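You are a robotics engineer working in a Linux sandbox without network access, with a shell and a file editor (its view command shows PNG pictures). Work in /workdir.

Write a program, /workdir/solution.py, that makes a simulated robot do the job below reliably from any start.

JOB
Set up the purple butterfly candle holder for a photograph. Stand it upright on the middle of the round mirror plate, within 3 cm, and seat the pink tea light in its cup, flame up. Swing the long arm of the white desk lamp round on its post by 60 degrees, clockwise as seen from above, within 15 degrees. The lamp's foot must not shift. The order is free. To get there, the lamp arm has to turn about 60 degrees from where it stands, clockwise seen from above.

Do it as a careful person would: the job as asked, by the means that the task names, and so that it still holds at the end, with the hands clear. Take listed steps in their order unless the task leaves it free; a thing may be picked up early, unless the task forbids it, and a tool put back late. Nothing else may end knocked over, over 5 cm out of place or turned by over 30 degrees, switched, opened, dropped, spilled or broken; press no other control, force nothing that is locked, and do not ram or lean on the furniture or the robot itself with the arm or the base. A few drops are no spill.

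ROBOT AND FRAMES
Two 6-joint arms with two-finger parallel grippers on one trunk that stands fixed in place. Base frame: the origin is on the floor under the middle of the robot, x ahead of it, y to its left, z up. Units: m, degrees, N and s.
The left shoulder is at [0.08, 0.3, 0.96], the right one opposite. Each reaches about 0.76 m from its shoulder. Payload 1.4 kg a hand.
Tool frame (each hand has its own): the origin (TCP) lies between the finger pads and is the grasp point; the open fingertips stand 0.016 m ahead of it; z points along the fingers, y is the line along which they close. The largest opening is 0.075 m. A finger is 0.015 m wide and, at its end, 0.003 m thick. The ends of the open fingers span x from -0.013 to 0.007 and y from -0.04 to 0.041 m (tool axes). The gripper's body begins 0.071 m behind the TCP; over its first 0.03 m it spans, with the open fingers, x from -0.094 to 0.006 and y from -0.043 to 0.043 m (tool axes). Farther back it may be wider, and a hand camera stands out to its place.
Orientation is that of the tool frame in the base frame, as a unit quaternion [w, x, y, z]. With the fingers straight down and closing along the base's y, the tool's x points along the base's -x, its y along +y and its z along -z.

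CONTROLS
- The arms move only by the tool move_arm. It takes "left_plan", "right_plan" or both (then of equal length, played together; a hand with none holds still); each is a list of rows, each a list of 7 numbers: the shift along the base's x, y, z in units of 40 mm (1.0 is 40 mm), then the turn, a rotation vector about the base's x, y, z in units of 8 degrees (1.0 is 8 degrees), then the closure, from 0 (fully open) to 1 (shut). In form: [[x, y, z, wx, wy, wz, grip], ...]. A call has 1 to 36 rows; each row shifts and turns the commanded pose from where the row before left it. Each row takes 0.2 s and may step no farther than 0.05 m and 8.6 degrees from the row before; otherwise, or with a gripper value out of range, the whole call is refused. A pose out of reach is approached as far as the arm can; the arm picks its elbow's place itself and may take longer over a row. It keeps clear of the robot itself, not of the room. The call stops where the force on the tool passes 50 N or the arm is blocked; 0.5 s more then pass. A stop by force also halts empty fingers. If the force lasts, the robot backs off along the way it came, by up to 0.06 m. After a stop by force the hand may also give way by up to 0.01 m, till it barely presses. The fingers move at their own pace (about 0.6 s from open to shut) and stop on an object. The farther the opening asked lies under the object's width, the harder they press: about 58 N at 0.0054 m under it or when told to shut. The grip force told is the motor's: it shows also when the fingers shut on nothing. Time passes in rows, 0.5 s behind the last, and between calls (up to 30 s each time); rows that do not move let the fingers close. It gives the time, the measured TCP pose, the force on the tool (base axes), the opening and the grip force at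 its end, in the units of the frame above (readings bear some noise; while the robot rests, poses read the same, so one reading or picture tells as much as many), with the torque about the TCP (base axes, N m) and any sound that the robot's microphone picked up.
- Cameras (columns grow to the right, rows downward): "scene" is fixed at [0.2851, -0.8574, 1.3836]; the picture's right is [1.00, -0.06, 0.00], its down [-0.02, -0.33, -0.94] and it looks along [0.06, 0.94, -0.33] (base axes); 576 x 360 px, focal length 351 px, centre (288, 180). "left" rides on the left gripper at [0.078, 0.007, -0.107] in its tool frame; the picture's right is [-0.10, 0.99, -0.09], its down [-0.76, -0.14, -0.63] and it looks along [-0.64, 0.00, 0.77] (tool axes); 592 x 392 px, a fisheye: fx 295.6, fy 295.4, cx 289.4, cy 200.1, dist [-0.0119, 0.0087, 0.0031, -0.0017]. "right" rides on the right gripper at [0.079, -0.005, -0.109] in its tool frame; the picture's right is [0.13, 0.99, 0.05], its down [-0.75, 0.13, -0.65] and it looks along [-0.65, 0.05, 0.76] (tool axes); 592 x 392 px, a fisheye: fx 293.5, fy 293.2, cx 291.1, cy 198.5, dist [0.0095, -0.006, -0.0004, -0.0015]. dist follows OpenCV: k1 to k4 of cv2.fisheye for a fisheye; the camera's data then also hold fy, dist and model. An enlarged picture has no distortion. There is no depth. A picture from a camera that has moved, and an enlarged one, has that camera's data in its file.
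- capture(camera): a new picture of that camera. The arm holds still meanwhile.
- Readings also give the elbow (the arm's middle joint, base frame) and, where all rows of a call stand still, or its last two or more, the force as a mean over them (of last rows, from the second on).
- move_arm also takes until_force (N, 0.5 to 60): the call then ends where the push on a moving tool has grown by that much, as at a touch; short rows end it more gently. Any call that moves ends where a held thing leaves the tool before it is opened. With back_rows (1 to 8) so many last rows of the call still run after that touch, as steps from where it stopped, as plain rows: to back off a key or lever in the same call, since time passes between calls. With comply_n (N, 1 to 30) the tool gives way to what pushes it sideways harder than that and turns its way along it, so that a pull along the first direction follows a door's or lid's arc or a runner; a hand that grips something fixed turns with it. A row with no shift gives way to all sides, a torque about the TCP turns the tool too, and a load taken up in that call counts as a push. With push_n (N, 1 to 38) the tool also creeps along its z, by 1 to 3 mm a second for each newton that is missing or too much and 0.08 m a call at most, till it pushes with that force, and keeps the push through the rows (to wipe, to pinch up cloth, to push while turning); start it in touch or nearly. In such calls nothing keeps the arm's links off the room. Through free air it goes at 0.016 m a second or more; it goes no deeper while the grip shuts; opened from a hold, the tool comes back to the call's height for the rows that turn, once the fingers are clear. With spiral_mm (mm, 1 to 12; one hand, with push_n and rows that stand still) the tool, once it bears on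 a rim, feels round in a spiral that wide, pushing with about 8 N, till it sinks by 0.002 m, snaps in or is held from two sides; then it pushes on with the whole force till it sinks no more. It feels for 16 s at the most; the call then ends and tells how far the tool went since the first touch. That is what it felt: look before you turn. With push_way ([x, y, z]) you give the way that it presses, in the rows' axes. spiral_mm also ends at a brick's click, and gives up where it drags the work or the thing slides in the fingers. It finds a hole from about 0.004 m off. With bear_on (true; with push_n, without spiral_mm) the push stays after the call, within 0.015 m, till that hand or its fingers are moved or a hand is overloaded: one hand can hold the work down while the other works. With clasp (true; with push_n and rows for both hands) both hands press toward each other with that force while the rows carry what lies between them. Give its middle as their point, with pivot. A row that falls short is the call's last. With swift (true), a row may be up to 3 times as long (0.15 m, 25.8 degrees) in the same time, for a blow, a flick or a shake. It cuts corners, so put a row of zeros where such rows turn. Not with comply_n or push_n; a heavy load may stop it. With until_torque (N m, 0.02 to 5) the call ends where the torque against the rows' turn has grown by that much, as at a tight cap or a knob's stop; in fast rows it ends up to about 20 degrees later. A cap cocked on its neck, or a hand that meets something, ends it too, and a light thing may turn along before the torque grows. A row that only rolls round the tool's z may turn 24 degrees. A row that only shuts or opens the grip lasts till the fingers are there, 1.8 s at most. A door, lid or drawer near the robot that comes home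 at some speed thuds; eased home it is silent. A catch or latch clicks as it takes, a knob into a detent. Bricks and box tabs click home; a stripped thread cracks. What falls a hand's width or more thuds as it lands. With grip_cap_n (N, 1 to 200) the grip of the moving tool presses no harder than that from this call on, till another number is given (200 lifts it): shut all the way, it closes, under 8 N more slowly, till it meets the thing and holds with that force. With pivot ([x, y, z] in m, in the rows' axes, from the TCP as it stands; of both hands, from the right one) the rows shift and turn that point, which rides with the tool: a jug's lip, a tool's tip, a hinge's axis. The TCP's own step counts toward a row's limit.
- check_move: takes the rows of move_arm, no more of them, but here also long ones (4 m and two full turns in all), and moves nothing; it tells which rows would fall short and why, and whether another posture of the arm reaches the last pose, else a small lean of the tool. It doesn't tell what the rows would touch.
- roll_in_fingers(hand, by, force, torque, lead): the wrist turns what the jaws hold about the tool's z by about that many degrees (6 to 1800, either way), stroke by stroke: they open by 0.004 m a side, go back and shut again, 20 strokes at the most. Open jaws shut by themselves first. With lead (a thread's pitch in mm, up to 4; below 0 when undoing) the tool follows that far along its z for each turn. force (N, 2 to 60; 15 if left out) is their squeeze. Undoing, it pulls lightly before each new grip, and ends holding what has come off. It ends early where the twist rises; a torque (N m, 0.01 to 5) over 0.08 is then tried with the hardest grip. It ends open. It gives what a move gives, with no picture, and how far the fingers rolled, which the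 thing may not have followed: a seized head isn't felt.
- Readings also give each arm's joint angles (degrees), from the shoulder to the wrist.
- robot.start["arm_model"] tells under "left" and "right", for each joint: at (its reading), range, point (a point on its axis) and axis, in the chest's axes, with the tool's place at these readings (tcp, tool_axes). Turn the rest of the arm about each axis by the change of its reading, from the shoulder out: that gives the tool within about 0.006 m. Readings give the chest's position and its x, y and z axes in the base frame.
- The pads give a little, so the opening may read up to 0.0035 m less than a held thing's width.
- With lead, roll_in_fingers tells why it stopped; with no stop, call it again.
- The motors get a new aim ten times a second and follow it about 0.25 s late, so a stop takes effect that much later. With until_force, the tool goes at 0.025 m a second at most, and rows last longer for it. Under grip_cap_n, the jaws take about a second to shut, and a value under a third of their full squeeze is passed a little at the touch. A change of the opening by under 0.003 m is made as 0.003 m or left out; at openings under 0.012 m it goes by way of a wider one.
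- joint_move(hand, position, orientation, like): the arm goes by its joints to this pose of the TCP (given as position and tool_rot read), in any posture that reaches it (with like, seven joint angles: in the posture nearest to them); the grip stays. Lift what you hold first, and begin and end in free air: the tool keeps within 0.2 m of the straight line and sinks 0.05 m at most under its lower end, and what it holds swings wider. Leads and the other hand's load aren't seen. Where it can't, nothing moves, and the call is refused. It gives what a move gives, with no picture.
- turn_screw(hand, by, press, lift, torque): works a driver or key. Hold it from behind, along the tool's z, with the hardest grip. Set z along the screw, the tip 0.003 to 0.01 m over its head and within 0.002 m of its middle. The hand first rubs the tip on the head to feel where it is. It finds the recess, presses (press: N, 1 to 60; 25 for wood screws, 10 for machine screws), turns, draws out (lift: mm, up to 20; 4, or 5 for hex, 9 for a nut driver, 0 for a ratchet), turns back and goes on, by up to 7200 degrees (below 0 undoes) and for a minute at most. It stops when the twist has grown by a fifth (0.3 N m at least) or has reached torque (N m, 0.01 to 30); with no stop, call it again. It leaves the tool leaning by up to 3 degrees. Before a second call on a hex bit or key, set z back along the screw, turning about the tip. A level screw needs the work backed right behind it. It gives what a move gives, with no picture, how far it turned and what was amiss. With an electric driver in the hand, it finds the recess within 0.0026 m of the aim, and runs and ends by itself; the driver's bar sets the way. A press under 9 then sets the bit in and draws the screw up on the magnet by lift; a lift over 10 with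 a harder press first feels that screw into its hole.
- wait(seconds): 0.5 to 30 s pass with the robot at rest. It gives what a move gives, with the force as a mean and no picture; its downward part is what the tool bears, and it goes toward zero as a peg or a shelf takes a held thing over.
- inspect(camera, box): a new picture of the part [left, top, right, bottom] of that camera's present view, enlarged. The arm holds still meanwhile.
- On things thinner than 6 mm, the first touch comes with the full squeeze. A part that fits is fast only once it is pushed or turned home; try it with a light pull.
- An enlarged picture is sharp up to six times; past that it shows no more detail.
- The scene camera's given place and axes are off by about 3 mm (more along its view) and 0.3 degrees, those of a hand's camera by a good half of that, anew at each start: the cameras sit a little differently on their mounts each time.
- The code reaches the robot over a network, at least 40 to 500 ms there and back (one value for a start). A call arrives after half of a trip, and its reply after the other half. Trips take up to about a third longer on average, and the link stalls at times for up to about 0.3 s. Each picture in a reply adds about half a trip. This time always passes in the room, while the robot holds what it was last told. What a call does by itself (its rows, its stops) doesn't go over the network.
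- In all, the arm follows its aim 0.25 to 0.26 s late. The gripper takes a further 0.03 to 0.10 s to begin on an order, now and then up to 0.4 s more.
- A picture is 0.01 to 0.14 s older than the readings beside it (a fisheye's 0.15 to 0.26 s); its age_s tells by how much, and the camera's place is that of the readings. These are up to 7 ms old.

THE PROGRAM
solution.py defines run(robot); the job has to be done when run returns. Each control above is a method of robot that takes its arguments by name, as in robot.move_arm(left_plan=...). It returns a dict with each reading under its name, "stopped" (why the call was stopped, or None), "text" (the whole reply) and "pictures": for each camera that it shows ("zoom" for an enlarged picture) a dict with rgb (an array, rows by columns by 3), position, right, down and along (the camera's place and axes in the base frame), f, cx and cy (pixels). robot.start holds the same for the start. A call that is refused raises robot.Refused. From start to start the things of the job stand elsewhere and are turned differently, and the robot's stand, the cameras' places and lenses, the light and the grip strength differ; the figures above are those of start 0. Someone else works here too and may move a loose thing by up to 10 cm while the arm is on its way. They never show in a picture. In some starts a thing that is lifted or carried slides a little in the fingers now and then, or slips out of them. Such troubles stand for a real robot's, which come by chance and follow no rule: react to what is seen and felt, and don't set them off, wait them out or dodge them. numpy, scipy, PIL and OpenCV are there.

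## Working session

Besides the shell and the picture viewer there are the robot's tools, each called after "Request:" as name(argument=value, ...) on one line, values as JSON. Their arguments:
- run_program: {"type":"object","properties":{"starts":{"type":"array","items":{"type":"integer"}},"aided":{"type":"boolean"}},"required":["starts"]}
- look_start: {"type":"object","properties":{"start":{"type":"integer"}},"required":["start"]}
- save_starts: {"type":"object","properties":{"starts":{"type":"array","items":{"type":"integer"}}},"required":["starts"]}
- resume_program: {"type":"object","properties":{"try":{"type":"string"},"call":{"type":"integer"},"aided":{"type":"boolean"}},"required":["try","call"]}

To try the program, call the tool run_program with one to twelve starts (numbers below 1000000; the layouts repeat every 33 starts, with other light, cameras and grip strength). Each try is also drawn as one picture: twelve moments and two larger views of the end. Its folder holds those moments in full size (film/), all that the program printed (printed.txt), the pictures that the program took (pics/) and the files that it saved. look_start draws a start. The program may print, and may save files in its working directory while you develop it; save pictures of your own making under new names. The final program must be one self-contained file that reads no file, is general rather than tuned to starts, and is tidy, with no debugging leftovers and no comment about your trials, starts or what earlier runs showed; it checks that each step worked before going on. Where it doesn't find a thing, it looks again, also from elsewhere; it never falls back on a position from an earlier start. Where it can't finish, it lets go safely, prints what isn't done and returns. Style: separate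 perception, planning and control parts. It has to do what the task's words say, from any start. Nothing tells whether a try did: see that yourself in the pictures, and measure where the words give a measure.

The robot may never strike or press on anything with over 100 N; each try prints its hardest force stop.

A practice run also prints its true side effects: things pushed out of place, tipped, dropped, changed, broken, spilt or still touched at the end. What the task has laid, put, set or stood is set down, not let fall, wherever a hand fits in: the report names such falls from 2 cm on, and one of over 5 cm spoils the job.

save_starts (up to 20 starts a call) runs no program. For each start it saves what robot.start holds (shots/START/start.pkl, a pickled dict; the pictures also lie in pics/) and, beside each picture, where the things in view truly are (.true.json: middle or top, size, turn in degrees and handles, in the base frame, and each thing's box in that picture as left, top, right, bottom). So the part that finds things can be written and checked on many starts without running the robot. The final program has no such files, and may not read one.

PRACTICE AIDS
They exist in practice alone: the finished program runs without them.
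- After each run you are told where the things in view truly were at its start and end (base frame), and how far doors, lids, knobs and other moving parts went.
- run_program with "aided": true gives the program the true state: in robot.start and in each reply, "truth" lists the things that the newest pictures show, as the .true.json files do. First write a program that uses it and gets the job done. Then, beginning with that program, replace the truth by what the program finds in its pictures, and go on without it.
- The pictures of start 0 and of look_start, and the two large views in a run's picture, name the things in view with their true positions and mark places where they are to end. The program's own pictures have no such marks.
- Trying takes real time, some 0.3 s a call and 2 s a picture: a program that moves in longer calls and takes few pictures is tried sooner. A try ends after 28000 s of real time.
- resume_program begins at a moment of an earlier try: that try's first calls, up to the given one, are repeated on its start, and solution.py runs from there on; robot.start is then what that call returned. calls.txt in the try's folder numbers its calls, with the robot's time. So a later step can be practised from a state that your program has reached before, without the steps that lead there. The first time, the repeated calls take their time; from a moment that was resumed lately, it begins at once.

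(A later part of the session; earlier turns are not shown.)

```bash
cd /workdir && sed -n 1,700p solution.py
```

```text
"""Set up the butterfly candle holder on the mirror, seat the tea light, swing the lamp's arm.

The parts, in order: geometry and shapes, perception, planning, control, the job.
Poses are 4 x 4 matrices in the base frame; lengths are in metres and angles in degrees.
"""
import itertools
from contextlib import contextmanager, suppress
from dataclasses import dataclass, replace

import cv2
import numpy as np
from scipy.spatial.distance import cdist
from scipy.spatial.transform import Rotation

# ======================================================================================
# Geometry
# ======================================================================================

UP = np.array([0.0, 0.0, 1.0])


def unit(v):
    return v / (np.linalg.norm(v, axis=-1, keepdims=True) + 1e-12)


def wrap(angle):
    return (angle + 180.0) % 360.0 - 180.0


def turn(rotvec):
    return cv2.Rodrigues(np.radians(np.asarray(rotvec, float)))[0]


def turn_between(start, end):
    """The rotation vector, in base axes, that takes one pose's orientation to another's."""
    return Rotation.from_matrix(end[:3, :3] @ start[:3, :3].T).as_rotvec(degrees=True)


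def make_pose(position=(0, 0, 0), rotation=None, yaw=0.0):
    pose = np.eye(4)
    pose[:3, :3] = turn([0, 0, yaw]) if rotation is None else rotation
    pose[:3, 3] = position
    return pose


def inverse(pose):
    return make_pose(-pose[:3, :3].T @ pose[:3, 3], pose[:3, :3].T)


def place(pose, points):
    return np.asarray(points, float) @ pose[:3, :3].T + pose[:3, 3]


def place_each(poses, points):
    return np.einsum("nij,kj->nki", poses[:, :3, :3], points) + poses[:, None, :3, 3]


def moved(pose, shift=(0, 0, 0), rotvec=(0, 0, 0)):
    """The pose shifted, and turned about its own origin, in base axes."""
    return make_pose(pose[:3, 3] + shift, turn(rotvec) @ pose[:3, :3])


def blend(start, end, part):
    return moved(start, part * (end[:3, 3] - start[:3, 3]), part * turn_between(start, end))


def bearing(v):
    return np.degrees(np.arctan2(v[1], v[0]))


def heading(angle):
    return np.array([np.cos(np.radians(angle)), np.sin(np.radians(angle)), 0.0])


def tilt_of(pose):
    return np.degrees(np.arccos(np.clip(pose[2, 2], -1, 1)))


def yaw_of(pose):
    return bearing(pose[:3, 0])


def levelled(pose):
    return make_pose(pose[:3, 3], yaw=yaw_of(pose))


def raised(pose, height):
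    return moved(pose, height * UP)


def turned(pose, angle):
    return pose @ make_pose(yaw=angle)


def distance(first, second):
    return np.linalg.norm(first[:3, 3] - second[:3, 3])


def ring(radius, z, x=0.0, count=72):
    a = np.linspace(0, 2 * np.pi, count, endpoint=False)
    return np.c_[x + radius * np.cos(a), radius * np.sin(a), np.full(count, z)]


def cylinder(radius, bottom, top, x=0.0):
    return np.vstack([ring(radius, bottom, x), ring(radius, top, x)])


def box(x, y, z):
    return np.array(list(itertools.product(x, y, z)), float)


def rounded_box(x, y, z, radius):
    corners = box(*np.add([x, y, z], [radius, -radius]))
    return (corners[:, None] + radius * unit(box(*[(-1, 0, 1)] * 3))).reshape(-1, 3)


def resample(loop, spacing):
    """Evenly spaced points on a closed line."""
    closed = np.vstack([loop, loop[:1]])
    length = np.r_[0, np.cumsum(np.linalg.norm(np.diff(closed, axis=0), axis=1))]
    at = np.linspace(0, length[-1], max(8, int(length[-1] / spacing)), endpoint=False)
    return np.stack([np.interp(at, length, column) for column in closed.T], axis=1)


# ======================================================================================
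# Shapes of the things. Each has its origin in the middle of its underside and z up.
# ======================================================================================


@dataclass
class Shape:
    """Convex solids (point sets) and flat sheets (an outline, then its holes)."""
    solids: list
    sheets: list = ()
    hue: float = None       # of its colour, if it has one
    spacing: float = 0.002  # between the points at which its outline is measured
    details: list = ()      # shapes whose outlines show within this one's
    turns: bool = True      # whether its turn about z has to be found

    @property
    def points(self):
        return np.vstack([*self.solids, *(sheet[0] for sheet in self.sheets)])


DISC_RADIUS = 0.0425
CUP_X, CUP_FLOOR, CUP_RIM, CUP_RADIUS = 0.008, 0.004, 0.018, 0.0215
WING_ROOT, WING_SWEEP = -0.031, 24.0
WING_MM = (
    [(0, 3), (0, 61), (3, 60), (4.5, 55.5), (8, 62), (14, 70), (20, 78), (30, 89), (40, 97), (50, 102),
     (60, 106), (66, 107.5), (69, 107), (67, 103), (64, 100), (62, 93), (61.5, 80), (60, 68), (57, 58),
     (51, 49), (43, 45), (36, 41), (39, 36), (40, 29), (39, 22), (38, 19), (43, 16), (45, 10), (42, 4.5),
     (37, 3), (33, 5), (30, 10), (24, 8), (16, 4.5), (9, 7), (5, 3)],
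    [(10, 57), (20, 70), (28, 78.5), (34, 81.5), (39, 81), (42, 74), (40, 67), (36.5, 64), (36, 57),
     (34, 52), (28, 48.5), (22, 47.5), (13, 50), (22, 50.5), (28, 53), (30.5, 57), (30.5, 64), (31.5, 69),
     (30, 73), (27, 73), (20, 67)],
    [(8, 36.5), (10, 32), (14, 29), (20, 31), (22, 35), (19, 39), (14, 42.5), (20, 41.5), (25, 37),
     (27, 31), (26, 25), (21, 22.5), (18, 18.5), (13, 19), (10, 24)])


def wing(side):
    span = heading(side * (90 - WING_SWEEP))
    return [[WING_ROOT, 0, 0] + np.array(loop) / 1000 @ np.array([span, UP]) for loop in WING_MM]


# The holder's x points from the butterfly to the cup.
HOLDER = Shape([cylinder(DISC_RADIUS, 0, 0.001), cylinder(CUP_RADIUS, CUP_FLOOR, CUP_RIM, CUP_X)],
               sheets=[wing(1), wing(-1)], hue=258)
WINGS = replace(HOLDER, solids=[])

LIGHT_RADIUS, LIGHT_HEIGHT, FLAME_TIP = 0.0189, 0.017, 0.0374
FLAME_RINGS = ((0.002, 0.0195), (0.0042, 0.0243), (0.0028, 0.031), (0.0006, FLAME_TIP))
FLAME = Shape([np.vstack([ring(radius, z, count=16) for radius, z in FLAME_RINGS])], spacing=0.001, turns=False)


def light_shape(hidden_below):
    body = [ring(LIGHT_RADIUS - 0.0005, hidden_below), cylinder(LIGHT_RADIUS, hidden_below + 0.0005, LIGHT_HEIGHT)]
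    return Shape([np.vstack(body)], hue=335, spacing=0.001, turns=False,
                 details=[Shape([ring(LIGHT_RADIUS, LIGHT_HEIGHT)]), FLAME])


def seat_of(holder):
    return holder @ make_pose([CUP_X, 0, CUP_FLOOR])


LIGHT = light_shape(0.0)
SEATED_LIGHT = light_shape(CUP_RIM - CUP_FLOOR)

MIRROR_RADIUS, MIRROR_HEIGHT = 0.0627, 0.003
MIRROR = Shape([cylinder(MIRROR_RADIUS, 0, MIRROR_HEIGHT)], spacing=0.003, turns=False)

# The lamp's x points along its arm. The head is a rounded slab, rolled about the arm, with a panel under it.
FOOT_RADIUS, FOOT_HEIGHT, POST_RADIUS, ARM_HEIGHT = 0.0795, 0.015, 0.008, 0.412
HEAD_START, HEAD_END, HEAD_HALF_WIDTH = 0.174, 0.354, 0.025
ARM_FRAME = make_pose(ARM_HEIGHT * UP, turn([-24, 0, 0]))
HEAD = place(ARM_FRAME, rounded_box((HEAD_START, HEAD_END), (-HEAD_HALF_WIDTH, HEAD_HALF_WIDTH), (-0.006, 0.006),
                                    radius=0.004))
PANEL = place(ARM_FRAME, box((HEAD_START + 0.009, HEAD_END - 0.009), (-0.019, 0.019), (-0.0075,)))
LAMP_ARM = Shape([place(ARM_FRAME, cylinder(0.006, 0, HEAD_START)[:, ::-1]), HEAD], spacing=0.004)
LAMP = Shape([np.vstack([cylinder(FOOT_RADIUS, 0, FOOT_HEIGHT - 0.004), ring(FOOT_RADIUS - 0.004, FOOT_HEIGHT)]),
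              cylinder(POST_RADIUS, FOOT_HEIGHT, ARM_HEIGHT), cylinder(0.011, ARM_HEIGHT - 0.011, ARM_HEIGHT + 0.011),
              *LAMP_ARM.solids], spacing=0.004)
LAMP_FROM_BELOW = replace(LAMP, details=[Shape([PANEL], spacing=0.004)])
AROUND_LAMP = np.vstack([ring(FOOT_RADIUS, 0), ring(HEAD_END, ARM_HEIGHT)])
AROUND_LAMP_ARM = box((0, HEAD_END + 0.02), (-0.05, 0.05), (ARM_HEIGHT - 0.05, ARM_HEIGHT + 0.03))

# The glue gun's x points to its nozzle. MAT is the pose of the mat under it, in its frame.
GUN_FOOT_HALF_SIZE, MAT_HALF_SIZE = (0.045, 0.023), (0.095, 0.12)
MAT = make_pose([0.02, 0.037, 0], yaw=-8)

# The slab that carries the robot's arms: its low and high corners, from the chest.
PLATFORM = ((-0.2, -0.43, -0.163), (0.16, 0.43, -0.097))

OPEN, HAND_CAMERA = 0.075, (0.078, 0, -0.108)
# Sections through a finger, from its tip back: z, front x, back x and thickness, in the tool frame.
FINGER = [(0.0155, 0.006, -0.0046, 0.003), (0.0, 0.006, -0.0177, 0.0057), (-0.02, 0.006, -0.0316, 0.0107),
          (-0.038, 0.006, -0.056, 0.017), (-0.054, 0.006, -0.094, 0.021), (-0.072, 0.006, -0.094, 0.022)]


def finger_solids(opening, sections):
    def section(side, z, front, back, thickness):
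        return box((front, back), (side * opening / 2, side * (opening / 2 + thickness)), (z,))

    return [np.vstack([section(side, *a), section(side, *b)])
            for side in (1, -1) for a, b in zip(sections, sections[1:])]


def fingertips_shape(opening):
    return Shape(finger_solids(opening, FINGER[:3]), spacing=0.001, turns=False)


def hand_shape(opening):
    body = box((0.006, -0.094), (-0.043, 0.043), (-0.071, -0.101))
    return Shape(finger_solids(opening, FINGER) + [body], spacing=0.006)


# ======================================================================================
# Perception
# ======================================================================================

FISHEYE_CIRCLE = 1.07  # in focal lengths; the picture is black beyond it


def white_of(rgb):
    """A picture's colour cast, taken from the brighter of its pale pixels: the desk and the walls."""
    pixels = rgb.reshape(-1, 3)[::7].astype(float)
    level, peak = pixels.mean(axis=1), pixels.max(axis=1)
    pale = (np.ptp(pixels, axis=1) < 0.22 * peak) & (peak < 245) & (level > 10)
    if not pale.any():
        return np.ones(3)
    bright = pale & (level >= np.median(level[pale]))
    return np.median(pixels[bright] / level[bright, None], axis=0)


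def sample(image, pixels):
    pixels = np.asarray(pixels, np.float32)
    return cv2.remap(image, pixels[..., 0], pixels[..., 1], cv2.INTER_CUBIC, borderMode=cv2.BORDER_REPLICATE)


class View:
    """A white-balanced picture with its camera. `hidden` marks pixels that the robot itself covers."""

    def __init__(self, picture):
        axes = np.array([picture["right"], picture["down"], picture["along"]], float).T
        self.pose = make_pose(picture["position"], Rotation.from_matrix(axes).as_matrix())
        self.focal = np.array([picture["f"], picture.get("fy", picture["f"])], float)
        self.centre = np.array([picture["cx"], picture["cy"]], float) - 0.5
        self.dist = np.array(picture["dist"]) if picture.get("model") == "fisheye" else None
        rgb = np.asarray(picture["rgb"])
        self.linear = cv2.GaussianBlur((rgb / white_of(rgb)).astype(np.float32) ** 2, (0, 0), 0.8)
        self.colour = np.sqrt(self.linear)
        self.size = np.array(rgb.shape[1::-1])
        off_centre = np.hypot(*(np.indices(rgb.shape[:2]) - self.centre[::-1, None, None]))
        self.hidden = (off_centre > FISHEYE_CIRCLE * self.focal[0]) & (self.dist is not None)
        self._tints = {}

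    @property
    def position(self):
        return self.pose[:3, 3]

    def _distort(self, angle):
        return angle * np.polyval(np.r_[self.dist[::-1], 1.0], angle ** 2)

    def project(self, points):
        local = (np.asarray(points, float) - self.position) @ self.pose[:3, :3]
        across, depth = local[..., :2], local[..., 2:]
        if self.dist is None:
            return self.centre + self.focal * across / np.maximum(depth, 0.005)
        angle = np.arctan2(np.linalg.norm(across, axis=-1, keepdims=True), depth)
        return self.centre + self.focal * unit(across) * self._distort(np.minimum(angle, 1.6))

    def rays(self, pixels):
        across = (np.asarray(pixels, float) - self.centre) / self.focal
        radius = np.linalg.norm(across, axis=-1, keepdims=True)
        if self.dist is None:
            angle = np.arctan(radius)
        else:
            angles = np.linspace(0, 1.6, 400)
            angle = np.interp(radius, self._distort(angles), angles)
        return np.concatenate([unit(across) * np.sin(angle), np.cos(angle)], axis=-1) @ self.pose[:3, :3].T

    def on_level(self, pixels, z):
        """Where the rays of these pixels meet the level plane at height z."""
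        rays = self.rays(pixels)
        return self.position + rays * (z - self.position[2]) / np.minimum(rays[..., 2:], -1e-3)

    def pixels_per_metre(self, point):
        steps = self.project(point + 0.001 * np.vstack([np.zeros(3), self.pose[:3, :2].T]))
        return max(1000 * np.linalg.norm(steps[1:] - steps[0], axis=1).mean(), 1.0)

    def lookup(self, mask, pixels):
        u, v = np.moveaxis(np.clip(np.round(pixels), 0, self.size - 1).astype(int), -1, 0)
        return mask[v, u]

    def shows(self, pixels):
        inside = ((pixels >= 1) & (pixels <= self.size - 2)).all(axis=-1)
        return inside & ~self.lookup(self.hidden, pixels)

    def tint(self, hue):
        """How clearly each pixel has this hue, from 0 to 1."""
        if hue not in self._tints:
            h, s, v = cv2.split(cv2.cvtColor(self.colour, cv2.COLOR_RGB2HSV))
            strength = np.clip(s * v / (v + 12) / 0.17, 0, 1)
            self._tints[hue] = strength * np.clip((34 - np.abs(wrap(h - hue))) / 12, 0, 1)
        return self._tints[hue]

    def hide(self, shape, pose, margin):
        grow = max(1, int(margin * self.pixels_per_metre(pose[:3, 3])))
        self.hidden |= cv2.distanceTransform(1 - silhouette(shape, pose, self), cv2.DIST_L2, 3) <= min(grow, 40)

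    def hide_top(self, low, high):
        """Hide what lies behind the top of the upright box with these corners."""
        if self.position[2] > high[2]:
            spots = self.on_level(np.dstack(np.indices(self.hidden.shape)[::-1]), high[2])
            self.hidden |= ((spots > low) & (spots < high))[..., :2].all(axis=-1)


def outlines(shape, pose, view):
    """For each part of the shape, its closed outlines as the view sees it, in the shape's frame."""
    parts = []
    for solid in shape.solids:
        hull = cv2.convexHull(view.project(place(pose, solid)).astype(np.float32), returnPoints=False)
        parts.append([solid[hull.ravel()]])
    return [[resample(loop, shape.spacing) for loop in loops] for loops in parts + list(shape.sheets)]


def silhouette(shape, pose, view, shrink=1, parts=None):
    mask = np.zeros(view.size[::-1] // shrink, np.uint8)
    for loops in parts or outlines(shape, pose, view):
        pixels = [np.clip((view.project(place(pose, loop)) + 0.5) / shrink - 0.5, -1e4, 1e4) for loop in loops]
        cv2.fillPoly(mask, [np.round(16 * p).astype(np.int32) for p in pixels], 1, shift=4)
    return mask


def contour(shape, pose, view):
    """The visible points of the silhouette's border: in the shape's frame, in pixels, and outward normals."""
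    parts = outlines(shape, pose, view)
    mask = silhouette(shape, pose, view, parts=parts).astype(int)
    loops = [loop for part in parts for loop in part]
    lines = [view.project(place(pose, loop)) for loop in loops]
    along = np.vstack([np.roll(line, -1, axis=0) - np.roll(line, 1, axis=0) for line in lines])
< truncated lines 361-400 >
... reach=0.008, tilt=4.0, lift=0.02):
    """Refine a pose until the shape's outline lies on the edges in the view.

    `reach` is how far off the outline may be at first; `tilt` and `lift` are how uncertain
    the guess is about being level and about its height.
    """
    doubt = np.array([0.05, 0.05, lift, tilt, tilt, 20.0 * shape.turns])
    change = np.zeros(6)
    scale = view.pixels_per_metre(place(guess, shape.solids[-1].mean(axis=0)))

    def pose_at(x):
        return moved(guess, (x * doubt)[:3], guess[:3, :3] @ (x * doubt)[3:])

    def match(limit):
        pose, matches, visible = pose_at(change), [], 0
        for part in (shape, *shape.details):
            points, pixels, normals = contour(part, pose, view)
            offset, found = find_edges(view, pixels, normals, np.clip(limit * scale, 2.0, 60.0), part.hue)
            edges = pixels + offset[:, None] * normals
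            matches.append(np.c_[points, edges, normals / max(0.5, limit * scale / 4)][found])
            visible += len(points)
        return np.hsplit(np.vstack(matches), [3, 5]), visible

    def misfit(x, matches):
        points, edges, normals = matches
        return ((view.project(place(pose_at(x), points)) - edges) * normals).sum(axis=1)

    limit = reach
    for _ in range(9):
        matches, visible = match(limit)
        for _ in range(3):
            error = misfit(change, matches)
            slopes = np.stack([misfit(change + 1e-3 * e, matches) - error for e in np.eye(6)], axis=1) / 1e-3
            weighted = slopes.T * 0.25 / (1 + error ** 2)
            change = change - np.linalg.solve(weighted @ slopes + np.eye(6), weighted @ error + change)
        limit = max(0.65 * limit, 0.001)
    matches, visible = match(0.0015)
    agreeing = int((np.abs(misfit(change, matches)) < 2.5).sum())
    return Fit(pose_at(change), agreeing / max(visible, 1), agreeing * shape.spacing)


def overlap(shape, pose, view):
    """Intersection over union of the silhouette and the pixels near it that have the shape's colour."""
    mask = silhouette(shape, pose, view)
    near = cv2.distanceTransform(1 - mask, cv2.DIST_L2, 3) < 0.012 * view.pixels_per_metre(pose[:3, 3])
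    seen = (view.tint(shape.hue) > 0.45) & near & ~view.hidden
    mask = (mask > 0) & ~view.hidden
    return (mask & seen).sum() / max((mask | seen).sum(), 1)


def coloured_patches(view, hue, z, areas):
    """Patches of a hue whose area, were they at height z, lies within `areas`: (place, mask), largest first."""
    mask = ((view.tint(hue) > 0.6) & ~view.hidden).astype(np.uint8)
    mask = cv2.morphologyEx(mask, cv2.MORPH_OPEN, np.ones((2, 2), np.uint8))
    count, labels, stats, _ = cv2.connectedComponentsWithStats(cv2.dilate(mask, np.ones((7, 7), np.uint8)))
    patches = []
    for label in 1 + np.argsort(-stats[1:, cv2.CC_STAT_AREA])[:8]:
        patch = (labels == label) & (mask > 0)
        spot = view.on_level(np.argwhere(patch).mean(axis=0)[::-1], z)
        if within_reach(spot) and areas[0] < patch.sum() / view.pixels_per_metre(spot) ** 2 < areas[1]:
            patches.append((spot, patch))
    return patches


def within_reach(spot):
    return 0.08 < spot[0] < 0.75 and abs(spot[1]) < 0.7


def slide_onto(shape, pose, view, patch):
    """Shift a pose over the desk until its silhouette covers the patch best. Gives the score and the pose."""
    shrink = int(np.clip(view.pixels_per_metre(pose[:3, 3]) * 0.003, 1, 12))
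    size = tuple(int(n) for n in view.size // shrink)
    gain = cv2.resize(np.where(patch, 1.0, -0.6 * ~view.hidden).astype(np.float32), size, interpolation=cv2.INTER_AREA)
    score, pad = -np.inf, 14
    for _ in range(3):
        mask = silhouette(shape, pose, view, shrink)
        left, top, width, height = cv2.boundingRect(mask)
        if width == 0:
            break
        window = np.pad(gain, pad)[top:top + height + 2 * pad, left:left + width + 2 * pad]
        scores = cv2.matchTemplate(window, mask[top:top + height, left:left + width].astype(np.float32), cv2.TM_CCORR)
        _, score, _, best = cv2.minMaxLoc(scores)
        middle = place(pose, [0, 0, 0.03])
        shifted = view.on_level(view.project(middle) + shrink * (np.array(best) - pad), middle[2])
        pose = moved(pose, np.clip(shifted - middle, -0.08, 0.08))
    return score * shrink ** 2 / patch.sum(), pose


def best_fit(fits, support, length):
    good = [fit for fit in fits if fit.support >= support and fit.length >= length]
    return max(good, key=lambda fit: fit.support * fit.length, default=None)


def track_holder(view, guesses, reach=0.008):
    fits = [fit_outline(HOLDER, view, guess, reach) for guess in guesses]
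    return best_fit([fit for fit in fits if overlap(HOLDER, fit.pose, view) > 0.45], 0.5, 0.12)


def find_holder(view, z):
    """Search a view for the holder standing at about height z."""
    guesses = []
    for spot, patch in coloured_patches(view, HOLDER.hue, z + 0.03, (0.0012, 0.06))[:2]:
        starts = [slide_onto(HOLDER, make_pose([*spot[:2], z], yaw=yaw), view, patch) for yaw in range(0, 360, 15)]
        guesses += [guess for _, guess in sorted(starts, key=lambda start: -start[0])[:3]]
    return track_holder(view, guesses)


def track_light(view, guesses):
    body = replace(LIGHT, details=())
    fits = [fit_outline(LIGHT, view, fit_outline(body, view, guess, 0.005, tilt=0.5).pose, 0.002) for guess in guesses]
    return best_fit([fit for fit in fits if overlap(LIGHT, fit.pose, view) > 0.6], 0.5, 0.08)


def find_light(view, z):
    """Search a view for the tea light standing at about height z."""
    patches = coloured_patches(view, LIGHT.hue, z + LIGHT_HEIGHT, (0.0004, 0.004))[:3]
    return track_light(view, [slide_onto(LIGHT, make_pose([*spot[:2], z]), view, patch)[1] for spot, patch in patches])


def flame_offset(view, light):
    """How far to the side the flame is seen from where it would be, were the tea light at this pose."""
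    fit = fit_outline(FLAME, view, light, 0.003, tilt=0.0, lift=0.0)
    return distance(fit.pose, light) if fit.support > 0.4 else np.inf


def is_seated(view, holder):
    """Whether the tea light fills the holder's cup, with its flame where it belongs."""
    view.hide(WINGS, holder, 0.001)
    seat = seat_of(holder)
    return overlap(SEATED_LIGHT, seat, view) > 0.62 and flame_offset(view, seat) < 0.004


class EdgeField:
    """Tells how clearly a view shows an edge at a place and in a direction, give or take `blur` pixels."""

    def __init__(self, view, blur):
        self.view = view
        across, down = np.gradient(view.colour, axis=(1, 0))
        uu, uv, vv = (cv2.GaussianBlur((a * b).sum(axis=2), (0, 0), blur)
                      for a, b in ((across, across), (across, down), (down, down)))
        self.field = ~view.hidden * (vv - uu - 2j * uv) / (uu + vv + 3 * np.median(uu + vv) + 1)
        self.field[[0, -1]] = self.field[:, [0, -1]] = 0

    def along(self, pixels, directions):
        directions = directions[..., 0] + 1j * directions[..., 1]
        return (self.view.lookup(self.field, pixels) * directions.conj() / (directions + 1e-12)).real

    def score_lines(self, places, points, tangents):
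        """The mean edge score of line elements that are shifted to each of the places."""
        points = places[..., None, :] + points
        pixels = self.view.project(points)
        return self.along(pixels, self.view.project(points + 0.001 * tangents) - pixels).mean(axis=-1)

    def score_ring(self, places, radius, z):
        points = ring(radius, z, count=32)
        return self.score_lines(places, points, np.cross(UP, points) / radius)

    def score_post(self, places):
        heights = np.linspace(0.03, ARM_HEIGHT, 12)[:, None] * UP
        beside = POST_RADIUS * unit(np.cross(UP, places - self.view.position))
        return sum(self.score_lines(places + side * beside, heights, UP) for side in (1, -1)) / 2

    def score_poses(self, shape, guess, poses):
        """The summed edge score of a shape's outline at each of many poses near a guess."""
        points, _, normals = contour(shape, guess, self.view)
        return self.along(self.view.project(place_each(poses, points)), normals[:, ::-1] * [1, -1]).sum(axis=1)


def desk_grid(xs, ys, z, spacing):
    x, y = np.meshgrid(np.arange(*xs, spacing), np.arange(*ys, spacing))
    return np.dstack([x, y, np.full_like(x, z)])


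def best_places(places, scores, count, apart=0.02):
    found = []
    for _ in range(count):
        found.append(places[np.unravel_index(np.argmax(scores), scores.shape)])
        scores = np.where(np.linalg.norm(places - found[-1], axis=-1) < apart, -np.inf, scores)
    return found


def track_mirror(view, guesses, support=0.55):
    return best_fit([fit_outline(MIRROR, view, guess, tilt=2, lift=0.01) for guess in guesses], support, 0.16)


def find_mirror(view, z):
    """Search a hand's view for the mirror's round rim on the desk at height z."""
    places = desk_grid((0.1, 0.7), (-0.6, 0.6), z, 0.004)
    field = EdgeField(view, np.clip(0.002 * view.focal[0] / (view.position[2] - z), 1, 4))
    spots = best_places(places, field.score_ring(places, MIRROR_RADIUS, MIRROR_HEIGHT), 4)
    return track_mirror(view, [make_pose(spot) for spot in spots], support=0.72)


def spot_lamp(view, z):
    """The likeliest place of the lamp's post and foot on the desk at height z, as a pose."""
    field = EdgeField(view, 1.2)
    places = desk_grid((0.35, 1.15), (-0.85, 0.85), z, 0.006)
    scores = field.score_post(places) + field.score_ring(places, FOOT_RADIUS, FOOT_HEIGHT / 2)
    return make_pose(best_places(places, scores, 1)[0])


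def measure_lamp(view, rough, tilt, support):
    """Measure the lamp in a view of all of it, trying its arm all round and its foot near the rough place."""
    field = EdgeField(view, 2.0)
    away = unit((rough[:3, 3] - view.position) * [1, 1, 0])
    shifts = box(np.linspace(-0.06, 0.06, 13), (-0.003, 0, 0.003), np.linspace(-0.012, 0.012, 9))
    shifts = np.array([make_pose(shift) for shift in shifts @ [away, np.cross(UP, away), UP]])
    guesses = []
    for yaw in range(0, 360, 4):
        guess = turned(rough, yaw)
        scores = field.score_poses(LAMP, guess, shifts @ guess)
        guesses.append((scores.max(), shifts[scores.argmax()] @ guess))
    guesses.sort(key=lambda guess: -guess[0])
    return best_fit([fit_outline(LAMP, view, guess, 0.005, tilt, 0.004) for _, guess in guesses[:10]], support, 0.9)


def track_lamp(view, guess):
    """Measure the lamp in a view from below its head, trying many poses that are scattered round the guess."""
    scatter = np.random.default_rng(0).normal(size=(3000, 6)) * [0.015, 0.015, 0.015, 2.5, 2.5, 3.5]
    changes = np.tile(np.eye(4), (len(scatter), 1, 1))
    changes[:, :3, 3] = scatter[:, :3]
    changes[:, :3, :3] = Rotation.from_rotvec(scatter[:, 3:], degrees=True).as_matrix()
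    field, head = EdgeField(view, 5.0), make_pose(HEAD.mean(axis=0))
    fits = []
    for yaw in (0, 5, -5, 10, -10, 15, -15):
        poses = turned(guess, yaw) @ head @ changes @ inverse(head)
        scores = field.score_poses(LAMP, turned(guess, yaw), poses)
        fits += [fit_outline(LAMP_FROM_BELOW, view, pose, 0.008, tilt=2.0) for pose in poses[np.argsort(-scores)[:12]]]
        if best_fit(fits, 0.85, 0.9):
            break
    return best_fit([fit for fit in fits if distance(fit.pose, guess) < 0.1 and tilt_of(fit.pose) < 8], 0.6, 0.6)


def find_glue_gun(views, z):
    """The glue gun, by the gap that its foot leaves in its pale yellow mat, or None."""
    spacing = 0.005
    places = desk_grid((0.2, 1.0), (-0.8, 0.8), z, spacing)
    total, count = 0.0, 0.2
    for view in views:
        pixels = view.project(places)
        red, green, blue = cv2.split(sample(cv2.GaussianBlur(view.colour, (0, 0), 1.0), pixels))
        yellow = (np.minimum(red, green) - blue - np.abs(red - green)) / (green + 20) * (red < 1.07 * green)
        weight = (view.shows(pixels) & (green > 60)) / ((places - view.position) ** 2).sum(axis=2)
        total, count = total + weight * np.clip(yellow / 0.07, 0, 1), count + weight
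    window = desk_grid((-0.22, 0.221), (-0.22, 0.221), 0, spacing)
    best, gun = 0.2, None
    for yaw in range(0, 360, 3):
        local = window @ turn([0, 0, yaw])
        outside = (np.abs(place(inverse(MAT), local))[..., :2] - MAT_HALF_SIZE).max(axis=2)
        foot = (np.abs(local[..., :2]) < GUN_FOOT_HALF_SIZE).all(axis=2)
        inner, border = (outside < 0) & ~foot, (outside >= 0) & (outside < 0.03) | foot
        pattern = inner / inner.sum() - border / border.sum()
        scores = cv2.filter2D(total / count, -1, pattern, borderType=cv2.BORDER_CONSTANT)
        if scores.max() > best:
            best, gun = scores.max(), make_pose(best_places(places, scores, 1)[0], yaw=yaw)
    return gun


def camera_shift(view, tool, opening):
    """How far a hand's camera sits from its given place, in tool axes, judged by where it sees the fingertips."""
    fit = fit_outline(fingertips_shape(opening), view, tool, reach=0.006, tilt=0.0, lift=0.05)
    return -place(inverse(tool), fit.pose[:3, 3]) if fit.support > 0.4 else np.zeros(3)


class Calibration:
    """How far the arms' joints stand from their readings, with the desk's height and the places of the things.

    A Kalman filter on two facts: what stands on the desk is level, and it is in one place from wherever it is seen.
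    """
    SLOTS = {"left": range(6), "right": range(6, 12),
             "holder": (13, 14, 12), "mirror": (15, 16, 12), "light": (17, 18, 12)}
    ROUGHNESS = {"holder": 1.0, "mirror": 2.0, "light": 2.0}

    def __init__(self, kinematics, readings):
        self.kinematics = kinematics
        self.state = np.r_[np.zeros(12), readings["left"][2, 3] - 0.12, np.zeros(6)]
        self.doubt = np.diag(np.square(2 * [1.0, 1.5, 1.5, 2.0, 2.0, 2.0] + [0.05] + 6 * [1.0]))
        for arm, reading in readings.items():
            self._update(self._slopes(arm, reading, reading[:3, 3])[:3], np.zeros(3), 0.006 ** 2 * np.eye(3))

    @property
    def desk(self):
        return self.state[12]

    def place_of(self, name):
        return self.state.take(self.SLOTS[name])

    def forget(self, name):
        for slot in self.SLOTS[name][:2]:
            self.doubt[slot] = self.doubt[:, slot] = np.eye(len(self.state))[slot]

    def _slopes(self, arm, reading, point):
        """How the state shifts a point that rides with the hand (three rows) and tips it (two rows)."""
        pivots, axes = self.kinematics[arm].joint_axes(reading)
        slopes = np.zeros((5, len(self.state)))
        slopes[:, self.SLOTS[arm]] = np.c_[np.radians(np.cross(axes, point - pivots)), axes[:, :2]].T
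        return slopes

    def _update(self, slopes, error, noise):
        gain = self.doubt @ slopes.T @ np.linalg.inv(slopes @ self.doubt @ slopes.T + noise)
        self.state = self.state - gain @ error
```

```bash
cd /workdir && sed -n 700,1180p solution.py
```

```text
        self.state = self.state - gain @ error
        self.doubt = self.doubt - gain @ slopes @ self.doubt

    def learn(self, arm, reading, name, seen):
        """Take in a thing that a hand's camera sees on the desk, and give its pose as it appears afterwards."""
        hand = self.true_pose(arm, reading)
        slopes = self._slopes(arm, reading, seen[:3, 3])
        slopes[:3, self.SLOTS[name]] = -np.eye(3)
        error = np.r_[seen[:3, 3] - self.place_of(name), np.degrees(np.cross(UP, seen[:3, 2]))[:2]]
        sight = seen[:3, 3] - place(hand, HAND_CAMERA)
        away, roughness = np.linalg.norm(sight), self.ROUGHNESS[name]
        noise = np.diag(np.square(3 * [0.001 + 0.008 * away] + 2 * [roughness * (0.4 + 3 * away)]))
        noise[:3, :3] += np.outer(sight, sight) * (roughness * (0.003 + 0.025 * away)) ** 2
        if error @ np.linalg.solve(slopes @ self.doubt @ slopes.T + noise, error) > 20:
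            self.forget(name)
            noise *= 4
        self._update(slopes, error, noise)
        return self.true_pose(arm, reading) @ inverse(hand) @ seen

    def true_pose(self, arm, reading):
        error = np.eye(4)
        for pivot, axis, offset in zip(*self.kinematics[arm].joint_axes(reading), self.state[self.SLOTS[arm]]):
            rotation = turn(offset * axis)
            error = error @ make_pose(pivot - rotation @ pivot, rotation)
        return error @ reading

    def reading_at(self, arm, pose):
        reading = pose
        for _ in range(3):
            reading = reading @ inverse(self.true_pose(arm, reading)) @ pose
        return reading


# ======================================================================================
# Planning
# ======================================================================================

REAL_JOINTS = [0, 1, 3, 4, 5, 6]
FINGERS_DOWN = np.diag([-1.0, 1.0, -1.0])


def hand_rotation(yaw, lean):
    """Fingers down with the camera behind them, seen along `yaw`; `lean` tips the wrist ahead, away from the camera."""
    return turn([0, 0, yaw]) @ turn([0, lean, 0]) @ FINGERS_DOWN


class Kinematics:
    """Closed-form inverse kinematics: an upright axis, three parallel ones, and two that cross in the wrist."""

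    def __init__(self, model, chest):
        points = place(chest, np.array(model["point"])[REAL_JOINTS])
        axes = np.array(model["axis"])[REAL_JOINTS] @ chest[:3, :3].T
        tool = chest @ make_pose(model["tcp"], np.array(model["tool_axes"]).T)
        wrist = points[4] + axes[4] * ((points[5] - points[4]) @ axes[4])
        self.base = np.r_[points[0, :2], points[1, 2]]
        chain = [self.base, points[1], points[2], points[3], wrist]
        self.lengths = np.linalg.norm(np.diff(chain, axis=0), axis=1)
        self.wrist = place(inverse(tool), wrist)
        self.limits = np.array(model["range"])[REAL_JOINTS].T
        side, along = unit(np.cross(UP, wrist - self.base)), tool[:3, 2]
        self.signs = np.sign([axes[0] @ UP, *(-axes[1:4] @ side), np.cross(axes[4], along) @ side, axes[5] @ along])
        self.zero = np.zeros(6)
        self.zero = np.array(model["at"])[REAL_JOINTS] - self.solve([tool])[0][0]

    def solve(self, poses):
        """For each pose: the joint angles, the joints' places, and how far inside the joint limits it lies."""
        poses = np.asarray(poses)
        offset, upper, fore, link = self.lengths
        along = poses[:, :3, 2]
        wrist = poses[:, :3, 3] + poses[:, :3, :3] @ self.wrist
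        out = unit((wrist - self.base) * [1, 1, 0])
        side = np.cross(UP, out)
        sideways = (along * side).sum(axis=1)
        ahead = unit(along - sideways[:, None] * side)
        shoulder, knuckle = self.base + offset * out, wrist - link * ahead

        def elevation(v):
            return np.arctan2(v[:, 2], (v * out).sum(axis=1))

        span = np.linalg.norm(knuckle - shoulder, axis=1)
        upper_arm = elevation(knuckle - shoulder) + np.arccos(
            np.clip((upper ** 2 + span ** 2 - fore ** 2) / (2 * upper * span), -1, 1))
        elbow = shoulder + upper * (np.cos(upper_arm)[:, None] * out + np.sin(upper_arm)[:, None] * UP)
        forearm, hinge = elevation(knuckle - elbow), np.cross(side, ahead)
        roll = np.arctan2(-(hinge * poses[:, :3, 1]).sum(axis=1), (hinge * poses[:, :3, 0]).sum(axis=1))
        angles = np.c_[np.arctan2(out[:, 1], out[:, 0]), upper_arm, forearm - upper_arm, elevation(ahead) - forearm,
                       np.arcsin(np.clip(sideways, -1, 1)), roll]
        angles = self.zero + self.signs * np.degrees(angles)
        slack = np.minimum(angles - self.limits[0], self.limits[1] - angles).min(axis=1)
        slack = np.minimum(slack, 400 * (upper + fore - span))
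        return angles, np.stack([shoulder, elbow, knuckle, wrist], axis=1), slack

    def joint_axes(self, pose):
        """A point on each joint's axis, and its direction."""
        shoulder, elbow, knuckle, wrist = self.solve([pose])[1][0]
        side = unit(np.cross(UP, wrist - self.base))
        return (np.array([self.base, shoulder, elbow, knuckle, wrist, wrist]),
                np.array([UP, side, side, side, unit(np.cross(side, wrist - knuckle)), pose[:3, 2]]))


def hand_pose(point, yaw, lean, tool_point=(0, 0, 0)):
    """The pose at which a point of the tool lies on a point of the room."""
    return make_pose(point, hand_rotation(yaw, lean)) @ make_pose(np.negative(tool_point))


MARGIN = 0.035
TOO_TIGHT, IMPOSSIBLE = 3.5, 1000.0

# Each thing's room, as boxes in its own frame: their low and high corners.
BOUNDS = {
    "platform": [np.add(PLATFORM, (0.005, 0, 0))],
    "holder": [((-0.045, -0.025, 0), (-0.02, 0.025, 0.095)), ((-0.024, -0.063, 0.04), (-0.003, 0.063, 0.107)),
               ((-0.03, -0.042, 0), (-0.012, 0.042, 0.04)), ((-0.012, -0.019, 0), (0.028, 0.019, CUP_RIM))],
    "light": [((-0.015, -0.015, 0), (0.015, 0.015, LIGHT_HEIGHT)), ((-0.003, -0.003, 0), (0.003, 0.003, FLAME_TIP))],
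    "lamp": [((0, -0.03, ARM_HEIGHT - 0.02), (HEAD_END, 0.03, ARM_HEIGHT + 0.02))],
    "glue gun": [((-0.054, -0.023, 0), (0.098, 0.023, 0.135)), ((-0.092, -0.012, 0.1), (-0.054, 0.012, 0.12))],
}


def gap_to_box(low, high, points):
    beyond = np.maximum(low - points, points - high)
    return np.linalg.norm(np.maximum(beyond, 0), axis=-1) + np.minimum(beyond.max(axis=-1), 0)


def crowding(gap, weight=16.0):
    return weight * np.clip(1 - gap / MARGIN, 0, 1) ** 3 + IMPOSSIBLE * (gap < 0) * (1 - gap / 0.01)


# Balls (x, y, z, radius) that cover a hand, in its tool frame.
HAND_BALLS = np.array(
    [(x, side * y, z, radius) for side in (1, -1) for x, y, z, radius in (
        (0, 0.031, 0.01, 0.007), (-0.01, 0.031, -0.01, 0.014), (-0.016, 0.032, -0.04, 0.022),
        (-0.05, 0.034, -0.055, 0.02), (-0.08, 0.036, -0.07, 0.018), (-0.016, 0.034, -0.08, 0.022))]
    + [(-0.044, 0, -0.11, 0.04), (-0.044, 0, -0.16, 0.036), (0.087, 0, -0.118, 0.019), (0.04, 0, -0.125, 0.012)])
# Balls that cover a carried thing, in its own frame.
LOADS = {"holder": np.array([(0, 0, 0.02, 0.042), (-0.012, 0.04, 0.08, 0.03), (-0.012, -0.04, 0.08, 0.03)]),
         "light": np.array([(0, 0, 0.02, 0.02)])}


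def body_balls(poses, joints, load=()):
    """Centres and radii of balls that cover the hand, its load and the forearm, for each pose."""
    _, elbow, knuckle, wrist = np.moveaxis(joints, 1, 0)
    motor = wrist + 0.045 * unit(np.cross(wrist - knuckle, np.cross(UP, wrist - joints[:, 0])))
    links = [motor, wrist] + [knuckle + part * (elbow - knuckle) for part in np.linspace(0, 1, 5)]
    balls = np.vstack([HAND_BALLS, *load])
    return (np.concatenate([place_each(poses, balls[:, :3]), np.stack(links, axis=1)], axis=1),
            np.r_[balls[:, 3], np.full(len(links), 0.042)])


@dataclass
class Space:
    """Judges poses and ways of one arm among the things and the other arm."""
    kinematics: Kinematics
    things: dict
    other_arm: tuple = None  # its balls' centres and radii
    load: np.ndarray = ()    # balls in the tool frame
    blind_spots: tuple = ()  # places from which the hand's camera has looked in vain

    def without(self, *names):
        return replace(self, things={name: pose for name, pose in self.things.items() if name not in names})

    def carrying(self, name, in_hand):
        return replace(self.without(name), load=np.c_[place(in_hand, LOADS[name][:, :3]), LOADS[name][:, 3]])

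    def _gaps(self, points):
        """For each thing, how far the points are from it."""
        for name in self.things.keys() & BOUNDS:
            local = place(inverse(self.things[name]), points)
            yield np.min([gap_to_box(*corners, local) for corners in BOUNDS[name]], axis=0)

    def cost(self, poses):
        """For each pose: 0 with room all round, growing as that gets tight, over IMPOSSIBLE where there is none."""
        poses = np.asarray(poses)
        _, joints, slack = self.kinematics.solve(poses)
        centres, radii = body_balls(poses, joints, self.load)
        cost = crowding((slack - 3) / 300, weight=3.0)
        for gaps in self._gaps(centres):
            cost += crowding((gaps - radii).min(axis=1))
        if self.other_arm:
            apart = cdist(centres.reshape(-1, 3), self.other_arm[0][0]) - self.other_arm[1]
            cost += crowding((apart.min(axis=1).reshape(len(poses), -1) - radii).min(axis=1))
        return cost

    def blindness(self, poses, point):
        """For each pose, a cost that grows as the hand's camera sees less of what lies round the point."""
        cameras, along = place_each(np.asarray(poses), [HAND_CAMERA]), np.linspace(0.1, 0.9, 33)
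        sight = cameras + along[:, None] * (point - cameras)
        cost = sum(3 * np.clip(1 - (gaps / along).min(axis=1) / 0.035, 0, 2) ** 2 for gaps in self._gaps(sight))
        return cost + sum(1.5 * (np.linalg.norm(cameras[:, 0] - spot, axis=1) < 0.025) for spot in self.blind_spots)

    def _coordinates(self, pose):
        yaw, sway, lean = Rotation.from_matrix(pose[:3, :3] @ FINGERS_DOWN).as_euler("ZXY", degrees=True)
        outward = bearing(pose[:3, 3] - self.kinematics.base)
        return np.r_[pose[:3, 3], outward + wrap(yaw - outward), sway, lean]

    @staticmethod
    def _poses(coordinates):
        poses = np.tile(np.eye(4), (len(coordinates), 1, 1))
        poses[:, :3, :3] = Rotation.from_euler("ZXY", coordinates[:, 3:], degrees=True).as_matrix() @ FINGERS_DOWN
        poses[:, :3, 3] = coordinates[:, :3]
        return poses

    def route(self, start, goal, level=False):
        """The poses on the straight way from start to goal, bent as little as will do, and the worst one's cost."""
        ends = np.array([self._coordinates(start), self._coordinates(goal)])
        count = int(np.clip(max(distance(start, goal) / 0.015, np.abs(ends[1] - ends[0])[3:].max() / 6), 10, 30))
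        along = np.linspace(0, 1, count + 1)[1:, None]
        straight = ends[0] + along * (ends[1] - ends[0])
        bumps = np.hstack([np.interp(along, [0, 0.3, 0.7, 1], peak) for peak in ([0, 1, 0, 0], [0, 0, 1, 0])])
        freedom = np.array([0.06, 0.06, 0, 30, 0, 0] if level else [0.06, 0.06, 0.05, 30, 0, 15])

        def ways(bends):
            coordinates = straight + bumps @ (bends * freedom)
            coordinates[..., 2] = np.maximum(coordinates[..., 2], ends[:, 2].min())
            return self._poses(coordinates.reshape(-1, 6))

        good_enough = min(self.cost([start, goal]).max(), 1.5) + 0.2
        bend, random = np.zeros((2, 6)), np.random.default_rng(0)
        for spread in (1.2, 1.0, 0.7, 0.5, 0.3, 0.2):
            if not bend.any() and self.cost(ways(bend)).max() <= good_enough:
                break
            bends = bend + spread * random.normal(size=(60, 2, 6)) * np.linspace(0, 1, 60)[:, None, None] ** 0.5
            costs = self.cost(ways(bends)).reshape(len(bends), -1)
            bend = bends[np.argmin(costs.max(axis=1) + costs.mean(axis=1) + 0.05 * (bends ** 2).sum(axis=(1, 2)))]
        return list(ways(bend)), self.cost(ways(bend)).max()

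    def _overhead(self, pose):
        options = self._poses(self._coordinates(pose) + [(0, 0, 0.11, 0, 0, lean) for lean in (0, -12, -24, -36)])
        return options[np.argmin(self.cost(options))]

    def carrying_route(self, start, goal):
        """A level way, on which a load can't fall far; where that is too tight, one over the top of things."""
        way, cost = self.route(start, goal, level=True)
        if cost > max(TOO_TIGHT, 1 + self.cost([start, goal]).max()):
            stops = [start, self._overhead(start), self._overhead(goal), goal]
            legs, costs = zip(*(self.route(*ends) for ends in zip(stops, stops[1:])))
            if max(costs) < cost:
                return sum(legs, []), max(costs) + 2 * TOO_TIGHT
        return way, cost


@dataclass
class Grip:
    """How a thing is taken: by the two sides of a round wall, from above."""
    point: tuple  # in the thing's frame; the pads' PINCH comes to lie on it
    width: float
    lift: float   # how high over the desk it is carried


PINCH = (-0.002, 0, 0.009)
GRIPS = {"holder": Grip((CUP_X, 0, 0.0125), 2 * CUP_RADIUS, 0.03),
         "light": Grip((0, 0, 0.0155), 2 * LIGHT_RADIUS, 0.036)}
HOVER_HEIGHT, HOVER_LEANS = 0.13, (24, 12, 0, -12, -24)
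BEFORE_CUP = 0.05  # the tea light is brought to this far in front of the cup


@dataclass
class Reach:
    """A hand's attitude at a point where it takes or puts a thing, and on its way there from above."""
    yaw: float
    lean: float
    hover_lean: float
    cost: float = 0.0

    def at(self, point):
        return hand_pose(point, self.yaw, self.lean, PINCH)

    def above(self, point):
        """Higher than the holder's wings, with the point in the camera's view."""
        return hand_pose(point + HOVER_HEIGHT * UP - (0.015 - self.hover_lean / 500) * heading(self.yaw),
                         self.yaw, self.hover_lean, PINCH)


def plan_reach(space, point, yaws, lean, before=0.0):
    """The best attitude at a point that is come to from `before` it. `yaws` maps yaws to how unwelcome they are."""
    if not yaws:
        return Reach(0, lean, 0, IMPOSSIBLE)
    options = [Reach(yaw, lean, hover_lean, dislike + abs(hover_lean) / 100)
               for (yaw, dislike), hover_lean in itertools.product(yaws.items(), HOVER_LEANS)]
    stops = point + [np.zeros(3), 0.04 * UP, before + 0.025 * UP]
    poses = np.array([[option.above(point), *map(option.at, stops)] for option in options])
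    costs = space.cost(np.vstack(poses)).reshape(len(options), -1).max(axis=1)
    costs += space.blindness(poses[:, 0], point) + space.blindness(poses[:, -1], point) / 4
    for option, cost in zip(options, costs):
        option.cost += cost
    return min(options, key=lambda option: option.cost)


def yaws_at_cup(holder, lean):
    """The yaws at which a hand passes the holder's wings; the more it leans away from them, the more there are."""
    room = 1.3 * (lean + 4)
    return {yaw_of(holder) + skew: 2 * ((abs(skew) + 2) / room) ** 2 for skew in range(-20, 21, 5) if abs(skew) < room}


ANY_YAW = {yaw: (yaw / 120) ** 2 for yaw in range(-180, 180, 15)}
LEANS = (12, 5, -2, -8)


@dataclass
class Transfer:
    """Which arm takes a thing to a goal pose, and the hand's attitudes at both ends."""
    arm: str
    pick: Reach
    put: Reach
    goal: np.ndarray
    cost: float


def transfers(spaces, name, goals, into=None):
    """The ways of taking a thing to one of the goals (a pose and a cost each), which may lie in the holder `into`."""
    grip, options = GRIPS[name], []
    for (arm, space), lean in itertools.product(spaces.items(), LEANS):
        thing = space.things[name]
        start = place(thing, grip.point)
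        pick = plan_reach(space.without(name), start, yaws_at_cup(thing, lean) if name == "holder" else ANY_YAW, lean)
        for goal, dislike in goals if pick.cost < IMPOSSIBLE else []:
            end = place(goal, grip.point)
            if into is None:
                put = plan_reach(space.without(name), end, {pick.yaw + yaw_of(goal) - yaw_of(thing): 0}, lean)
            else:
                put = plan_reach(space.without(name, "holder"), end, yaws_at_cup(into, lean), lean,
                                 before=BEFORE_CUP * into[:3, 0])
            stretch = np.linalg.norm([start, end] - space.kinematics.base, axis=1).sum()
            cost = pick.cost + put.cost + dislike + stretch + (1 - lean / LEANS[0]) ** 2
            options.append(Transfer(arm, pick, put, goal, cost))
    return sorted(options, key=lambda option: option.cost)


def best_transfer(spaces, name, goals, into=None):
    """The best of the transfers with the way between their ends counted in, or None."""
    best, limit = None, IMPOSSIBLE
    for option in transfers(spaces, name, goals, into):
        if option.cost >= limit:
            break
        space, grip = spaces[option.arm], GRIPS[name]
        grasp = option.pick.at(place(space.things[name], grip.point))
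        end = option.put.at(place(option.goal, grip.point) + (0 if into is None else BEFORE_CUP * into[:3, 0]))
        end[2, 3] = grasp[2, 3]
        loaded = space.carrying(name, inverse(grasp) @ space.things[name])
        option.cost += loaded.carrying_route(raised(grasp, grip.lift), raised(end, grip.lift))[1]
        if option.cost < limit:
            best, limit = option, option.cost
    return best


def plan_light(spaces, things):
    return best_transfer(spaces, "light", [(seat_of(things["holder"]), 0)], things["holder"])


def plan_holder(spaces, things):
    """Take the holder onto the mirror, turned so that an arm can well bring the tea light afterwards."""
    goals = []
    for yaw in range(-60, 106, 15):
        goal = make_pose(things["mirror"][:3, 3] + MIRROR_HEIGHT * UP, yaw=yaw)
        dislike, later = (yaw / 90) ** 2, {**things, "holder": goal}
        if "light" in things and any(option.cost < IMPOSSIBLE for option in transfers(spaces, "holder", [(goal, 0)])):
            sequel = plan_light({arm: replace(space, things=later) for arm, space in spaces.items()}, later)
            dislike += sequel.cost if sequel else 30
        goals.append((goal, dislike))
    return best_transfer(spaces, "holder", goals)


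def plan_look_into_cup(spaces, holder):
    """The arm and the attitude with which a hand best hovers over the holder's cup."""
    point, options = place(holder, GRIPS["holder"].point), []
    for (arm, space), skew, lean in itertools.product(spaces.items(), range(-180, 180, 15), HOVER_LEANS):
        reach, space = Reach(yaw_of(holder) + skew, 0, lean), space.without("holder", "light")
        cost = space.cost([reach.above(point)]) + space.blindness([reach.above(point)], point)
        options.append((cost[0] + abs(skew) / 30 + abs(lean) / 20, arm, reach))
    return min(options, key=lambda option: option[0])[1:]


def plan_handover(spaces, things, name):
    """Take a thing to a free spot of the desk that both arms reach."""
    loose = things.keys() & {"holder", "mirror", "light"}
    others = [things[other][:2, 3] for other in loose - {name}]
    spots = desk_grid((0.26, 0.35), (-0.12, 0.13), min(things[other][2, 3] for other in loose), 0.04).reshape(-1, 3)
    goals = [(make_pose(spot, yaw=yaw_of(things[name])), (spot[1] / 0.08) ** 2 + 10 * spot[0])
             for spot in spots if cdist([spot[:2]], others).min() > 0.115]
    return best_transfer(spaces, name, goals)


FORK = (-0.022, 0, -0.036)  # where the end of the lamp's head lies when the open fingers straddle it
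FORK_PLAY = np.degrees((OPEN / 2 - HEAD_HALF_WIDTH) / HEAD_END)
LOOK_GAP, ENTRY_GAP = 0.1, 0.066


@dataclass
class Sweep:
    """How an arm's open fingers stand to the lamp's head, and how far they take it round."""
    arm: str
    base: np.ndarray
    lean: float
    skew: float  # how far the hand may turn from the head's line toward the arm's own
    angle: float

    def hand(self, lamp, gap=0.0):
        """The hand astride the head, level with the edge that it pushes, or drawn back from there by a gap."""
        point, inward = place(lamp, [HEAD_END, 0, ARM_HEIGHT + 0.01 * np.sign(self.angle)]), yaw_of(lamp) + 180
        yaw = inward + np.clip(wrap(bearing(point - self.base) - inward) / 2, -self.skew, self.skew)
        return hand_pose(point + gap * lamp[:3, 0], yaw, self.lean, FORK)


def plan_sweep(spaces, lamp, angle):
    """Choose an arm and attitude that take the lamp's arm round by this angle, or else by a part of it."""
    steps = np.linspace(0, angle, 21)
    options = []
    for (arm, space), lean, skew in itertools.product(spaces.items(), (-90, -105, -75, -120), (0, 10, 20)):
        sweep = Sweep(arm, space.kinematics.base, lean, skew, angle)
        poses = [sweep.hand(turned(lamp, step), gap) for step in steps for gap in (-0.015, LOOK_GAP)]
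        costs = np.maximum.accumulate(space.without("lamp").cost(poses).reshape(len(steps), -1).max(axis=1))
        for last, dislike in ((20, 0), (12, 2), (9, 3), (6, 4), (3, 5)):
            options.append((10 * costs[last] + dislike + abs(lean + 90) / 20 + (skew / 15) ** 2,
                            replace(sweep, angle=steps[last])))
    cost, sweep = min(options, key=lambda option: option[0])
    return sweep if cost < IMPOSSIBLE else None


# ======================================================================================
# Control
# ======================================================================================

ROW_TIME, ROW_SHIFT, ROW_TURN, MAX_ROWS = 0.2, 0.04, 8.0, 36
FAST, STEADY, GENTLE, SLOW = 0.18, 0.08, 0.05, 0.03
PAD_GIVE = 0.005
PRESSING = 16.0  # an upward force reading beyond this isn't just the joints' friction


class Setback(Exception):
    """A step didn't work; the job goes on from a fresh look at everything."""


def enlarge(robot, camera, view, points):
    """An enlarged picture of the part of a view that holds these points, or None if it doesn't show them."""
    pixels = view.project(points)
    low, high = np.clip([pixels.min(axis=0) - 20, pixels.max(axis=0) + 20], 0, view.size).astype(int)
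    if (high - low).min() < 30:
        return None
    return robot.inspect(camera=camera, box=[*low.tolist(), *high.tolist()])["pictures"]["zoom"]


def reading_of(reply, arm):
    w, x, y, z = reply[f"{arm}_tool_rot"]
    return make_pose(reply[f"{arm}_position"], Rotation.from_quat([x, y, z, w]).as_matrix())


class Arm:
    """One arm with its hand's camera. Its poses are true ones: the readings, corrected by the calibration."""

    def __init__(self, robot, name, calibration, chest):
        self.robot, self.name, self.chest = robot, name, chest
        self.calibration, self.kinematics = calibration, calibration.kinematics[name]
        self.closure = 0.0
        self._read(robot.start)
        self.camera = View(robot.start["pictures"][name])
        self.camera.pose = inverse(self.reading) @ self.camera.pose
        self.camera_shift = np.zeros(3)
        self.glimpses = []

    def _read(self, reply):
        self.reading, self.opening = reading_of(reply, self.name), reply[f"{self.name}_width"]
        self.force = np.array(reply[f"{self.name}_contact_force"])

    @property
    def pose(self):
        return self.calibration.true_pose(self.name, self.reading)

    def _play(self, rows, **options):
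        for first in range(0, len(rows), MAX_ROWS):
            plan = [[*map(float, row), self.closure] for row in rows[first:first + MAX_ROWS]]
            reply = self.robot.move_arm(**{f"{self.name}_plan": plan}, **options)
            self._read(reply)
            if reply["stopped"]:
                raise Setback(f"the {self.name} arm stopped: {reply['stopped']}")

    def follow(self, poses, speed):
        """Move through the poses. Steps count from the readings, so the joints' give is made up for."""
        rows, last = [], self.reading
        for pose in (self.calibration.reading_at(self.name, pose) for pose in poses):
            shift, rotation = pose[:3, 3] - last[:3, 3], turn_between(last, pose)
            count = int(max(np.linalg.norm(shift) / (speed * ROW_TIME), np.linalg.norm(rotation) / ROW_TURN)) + 1
```

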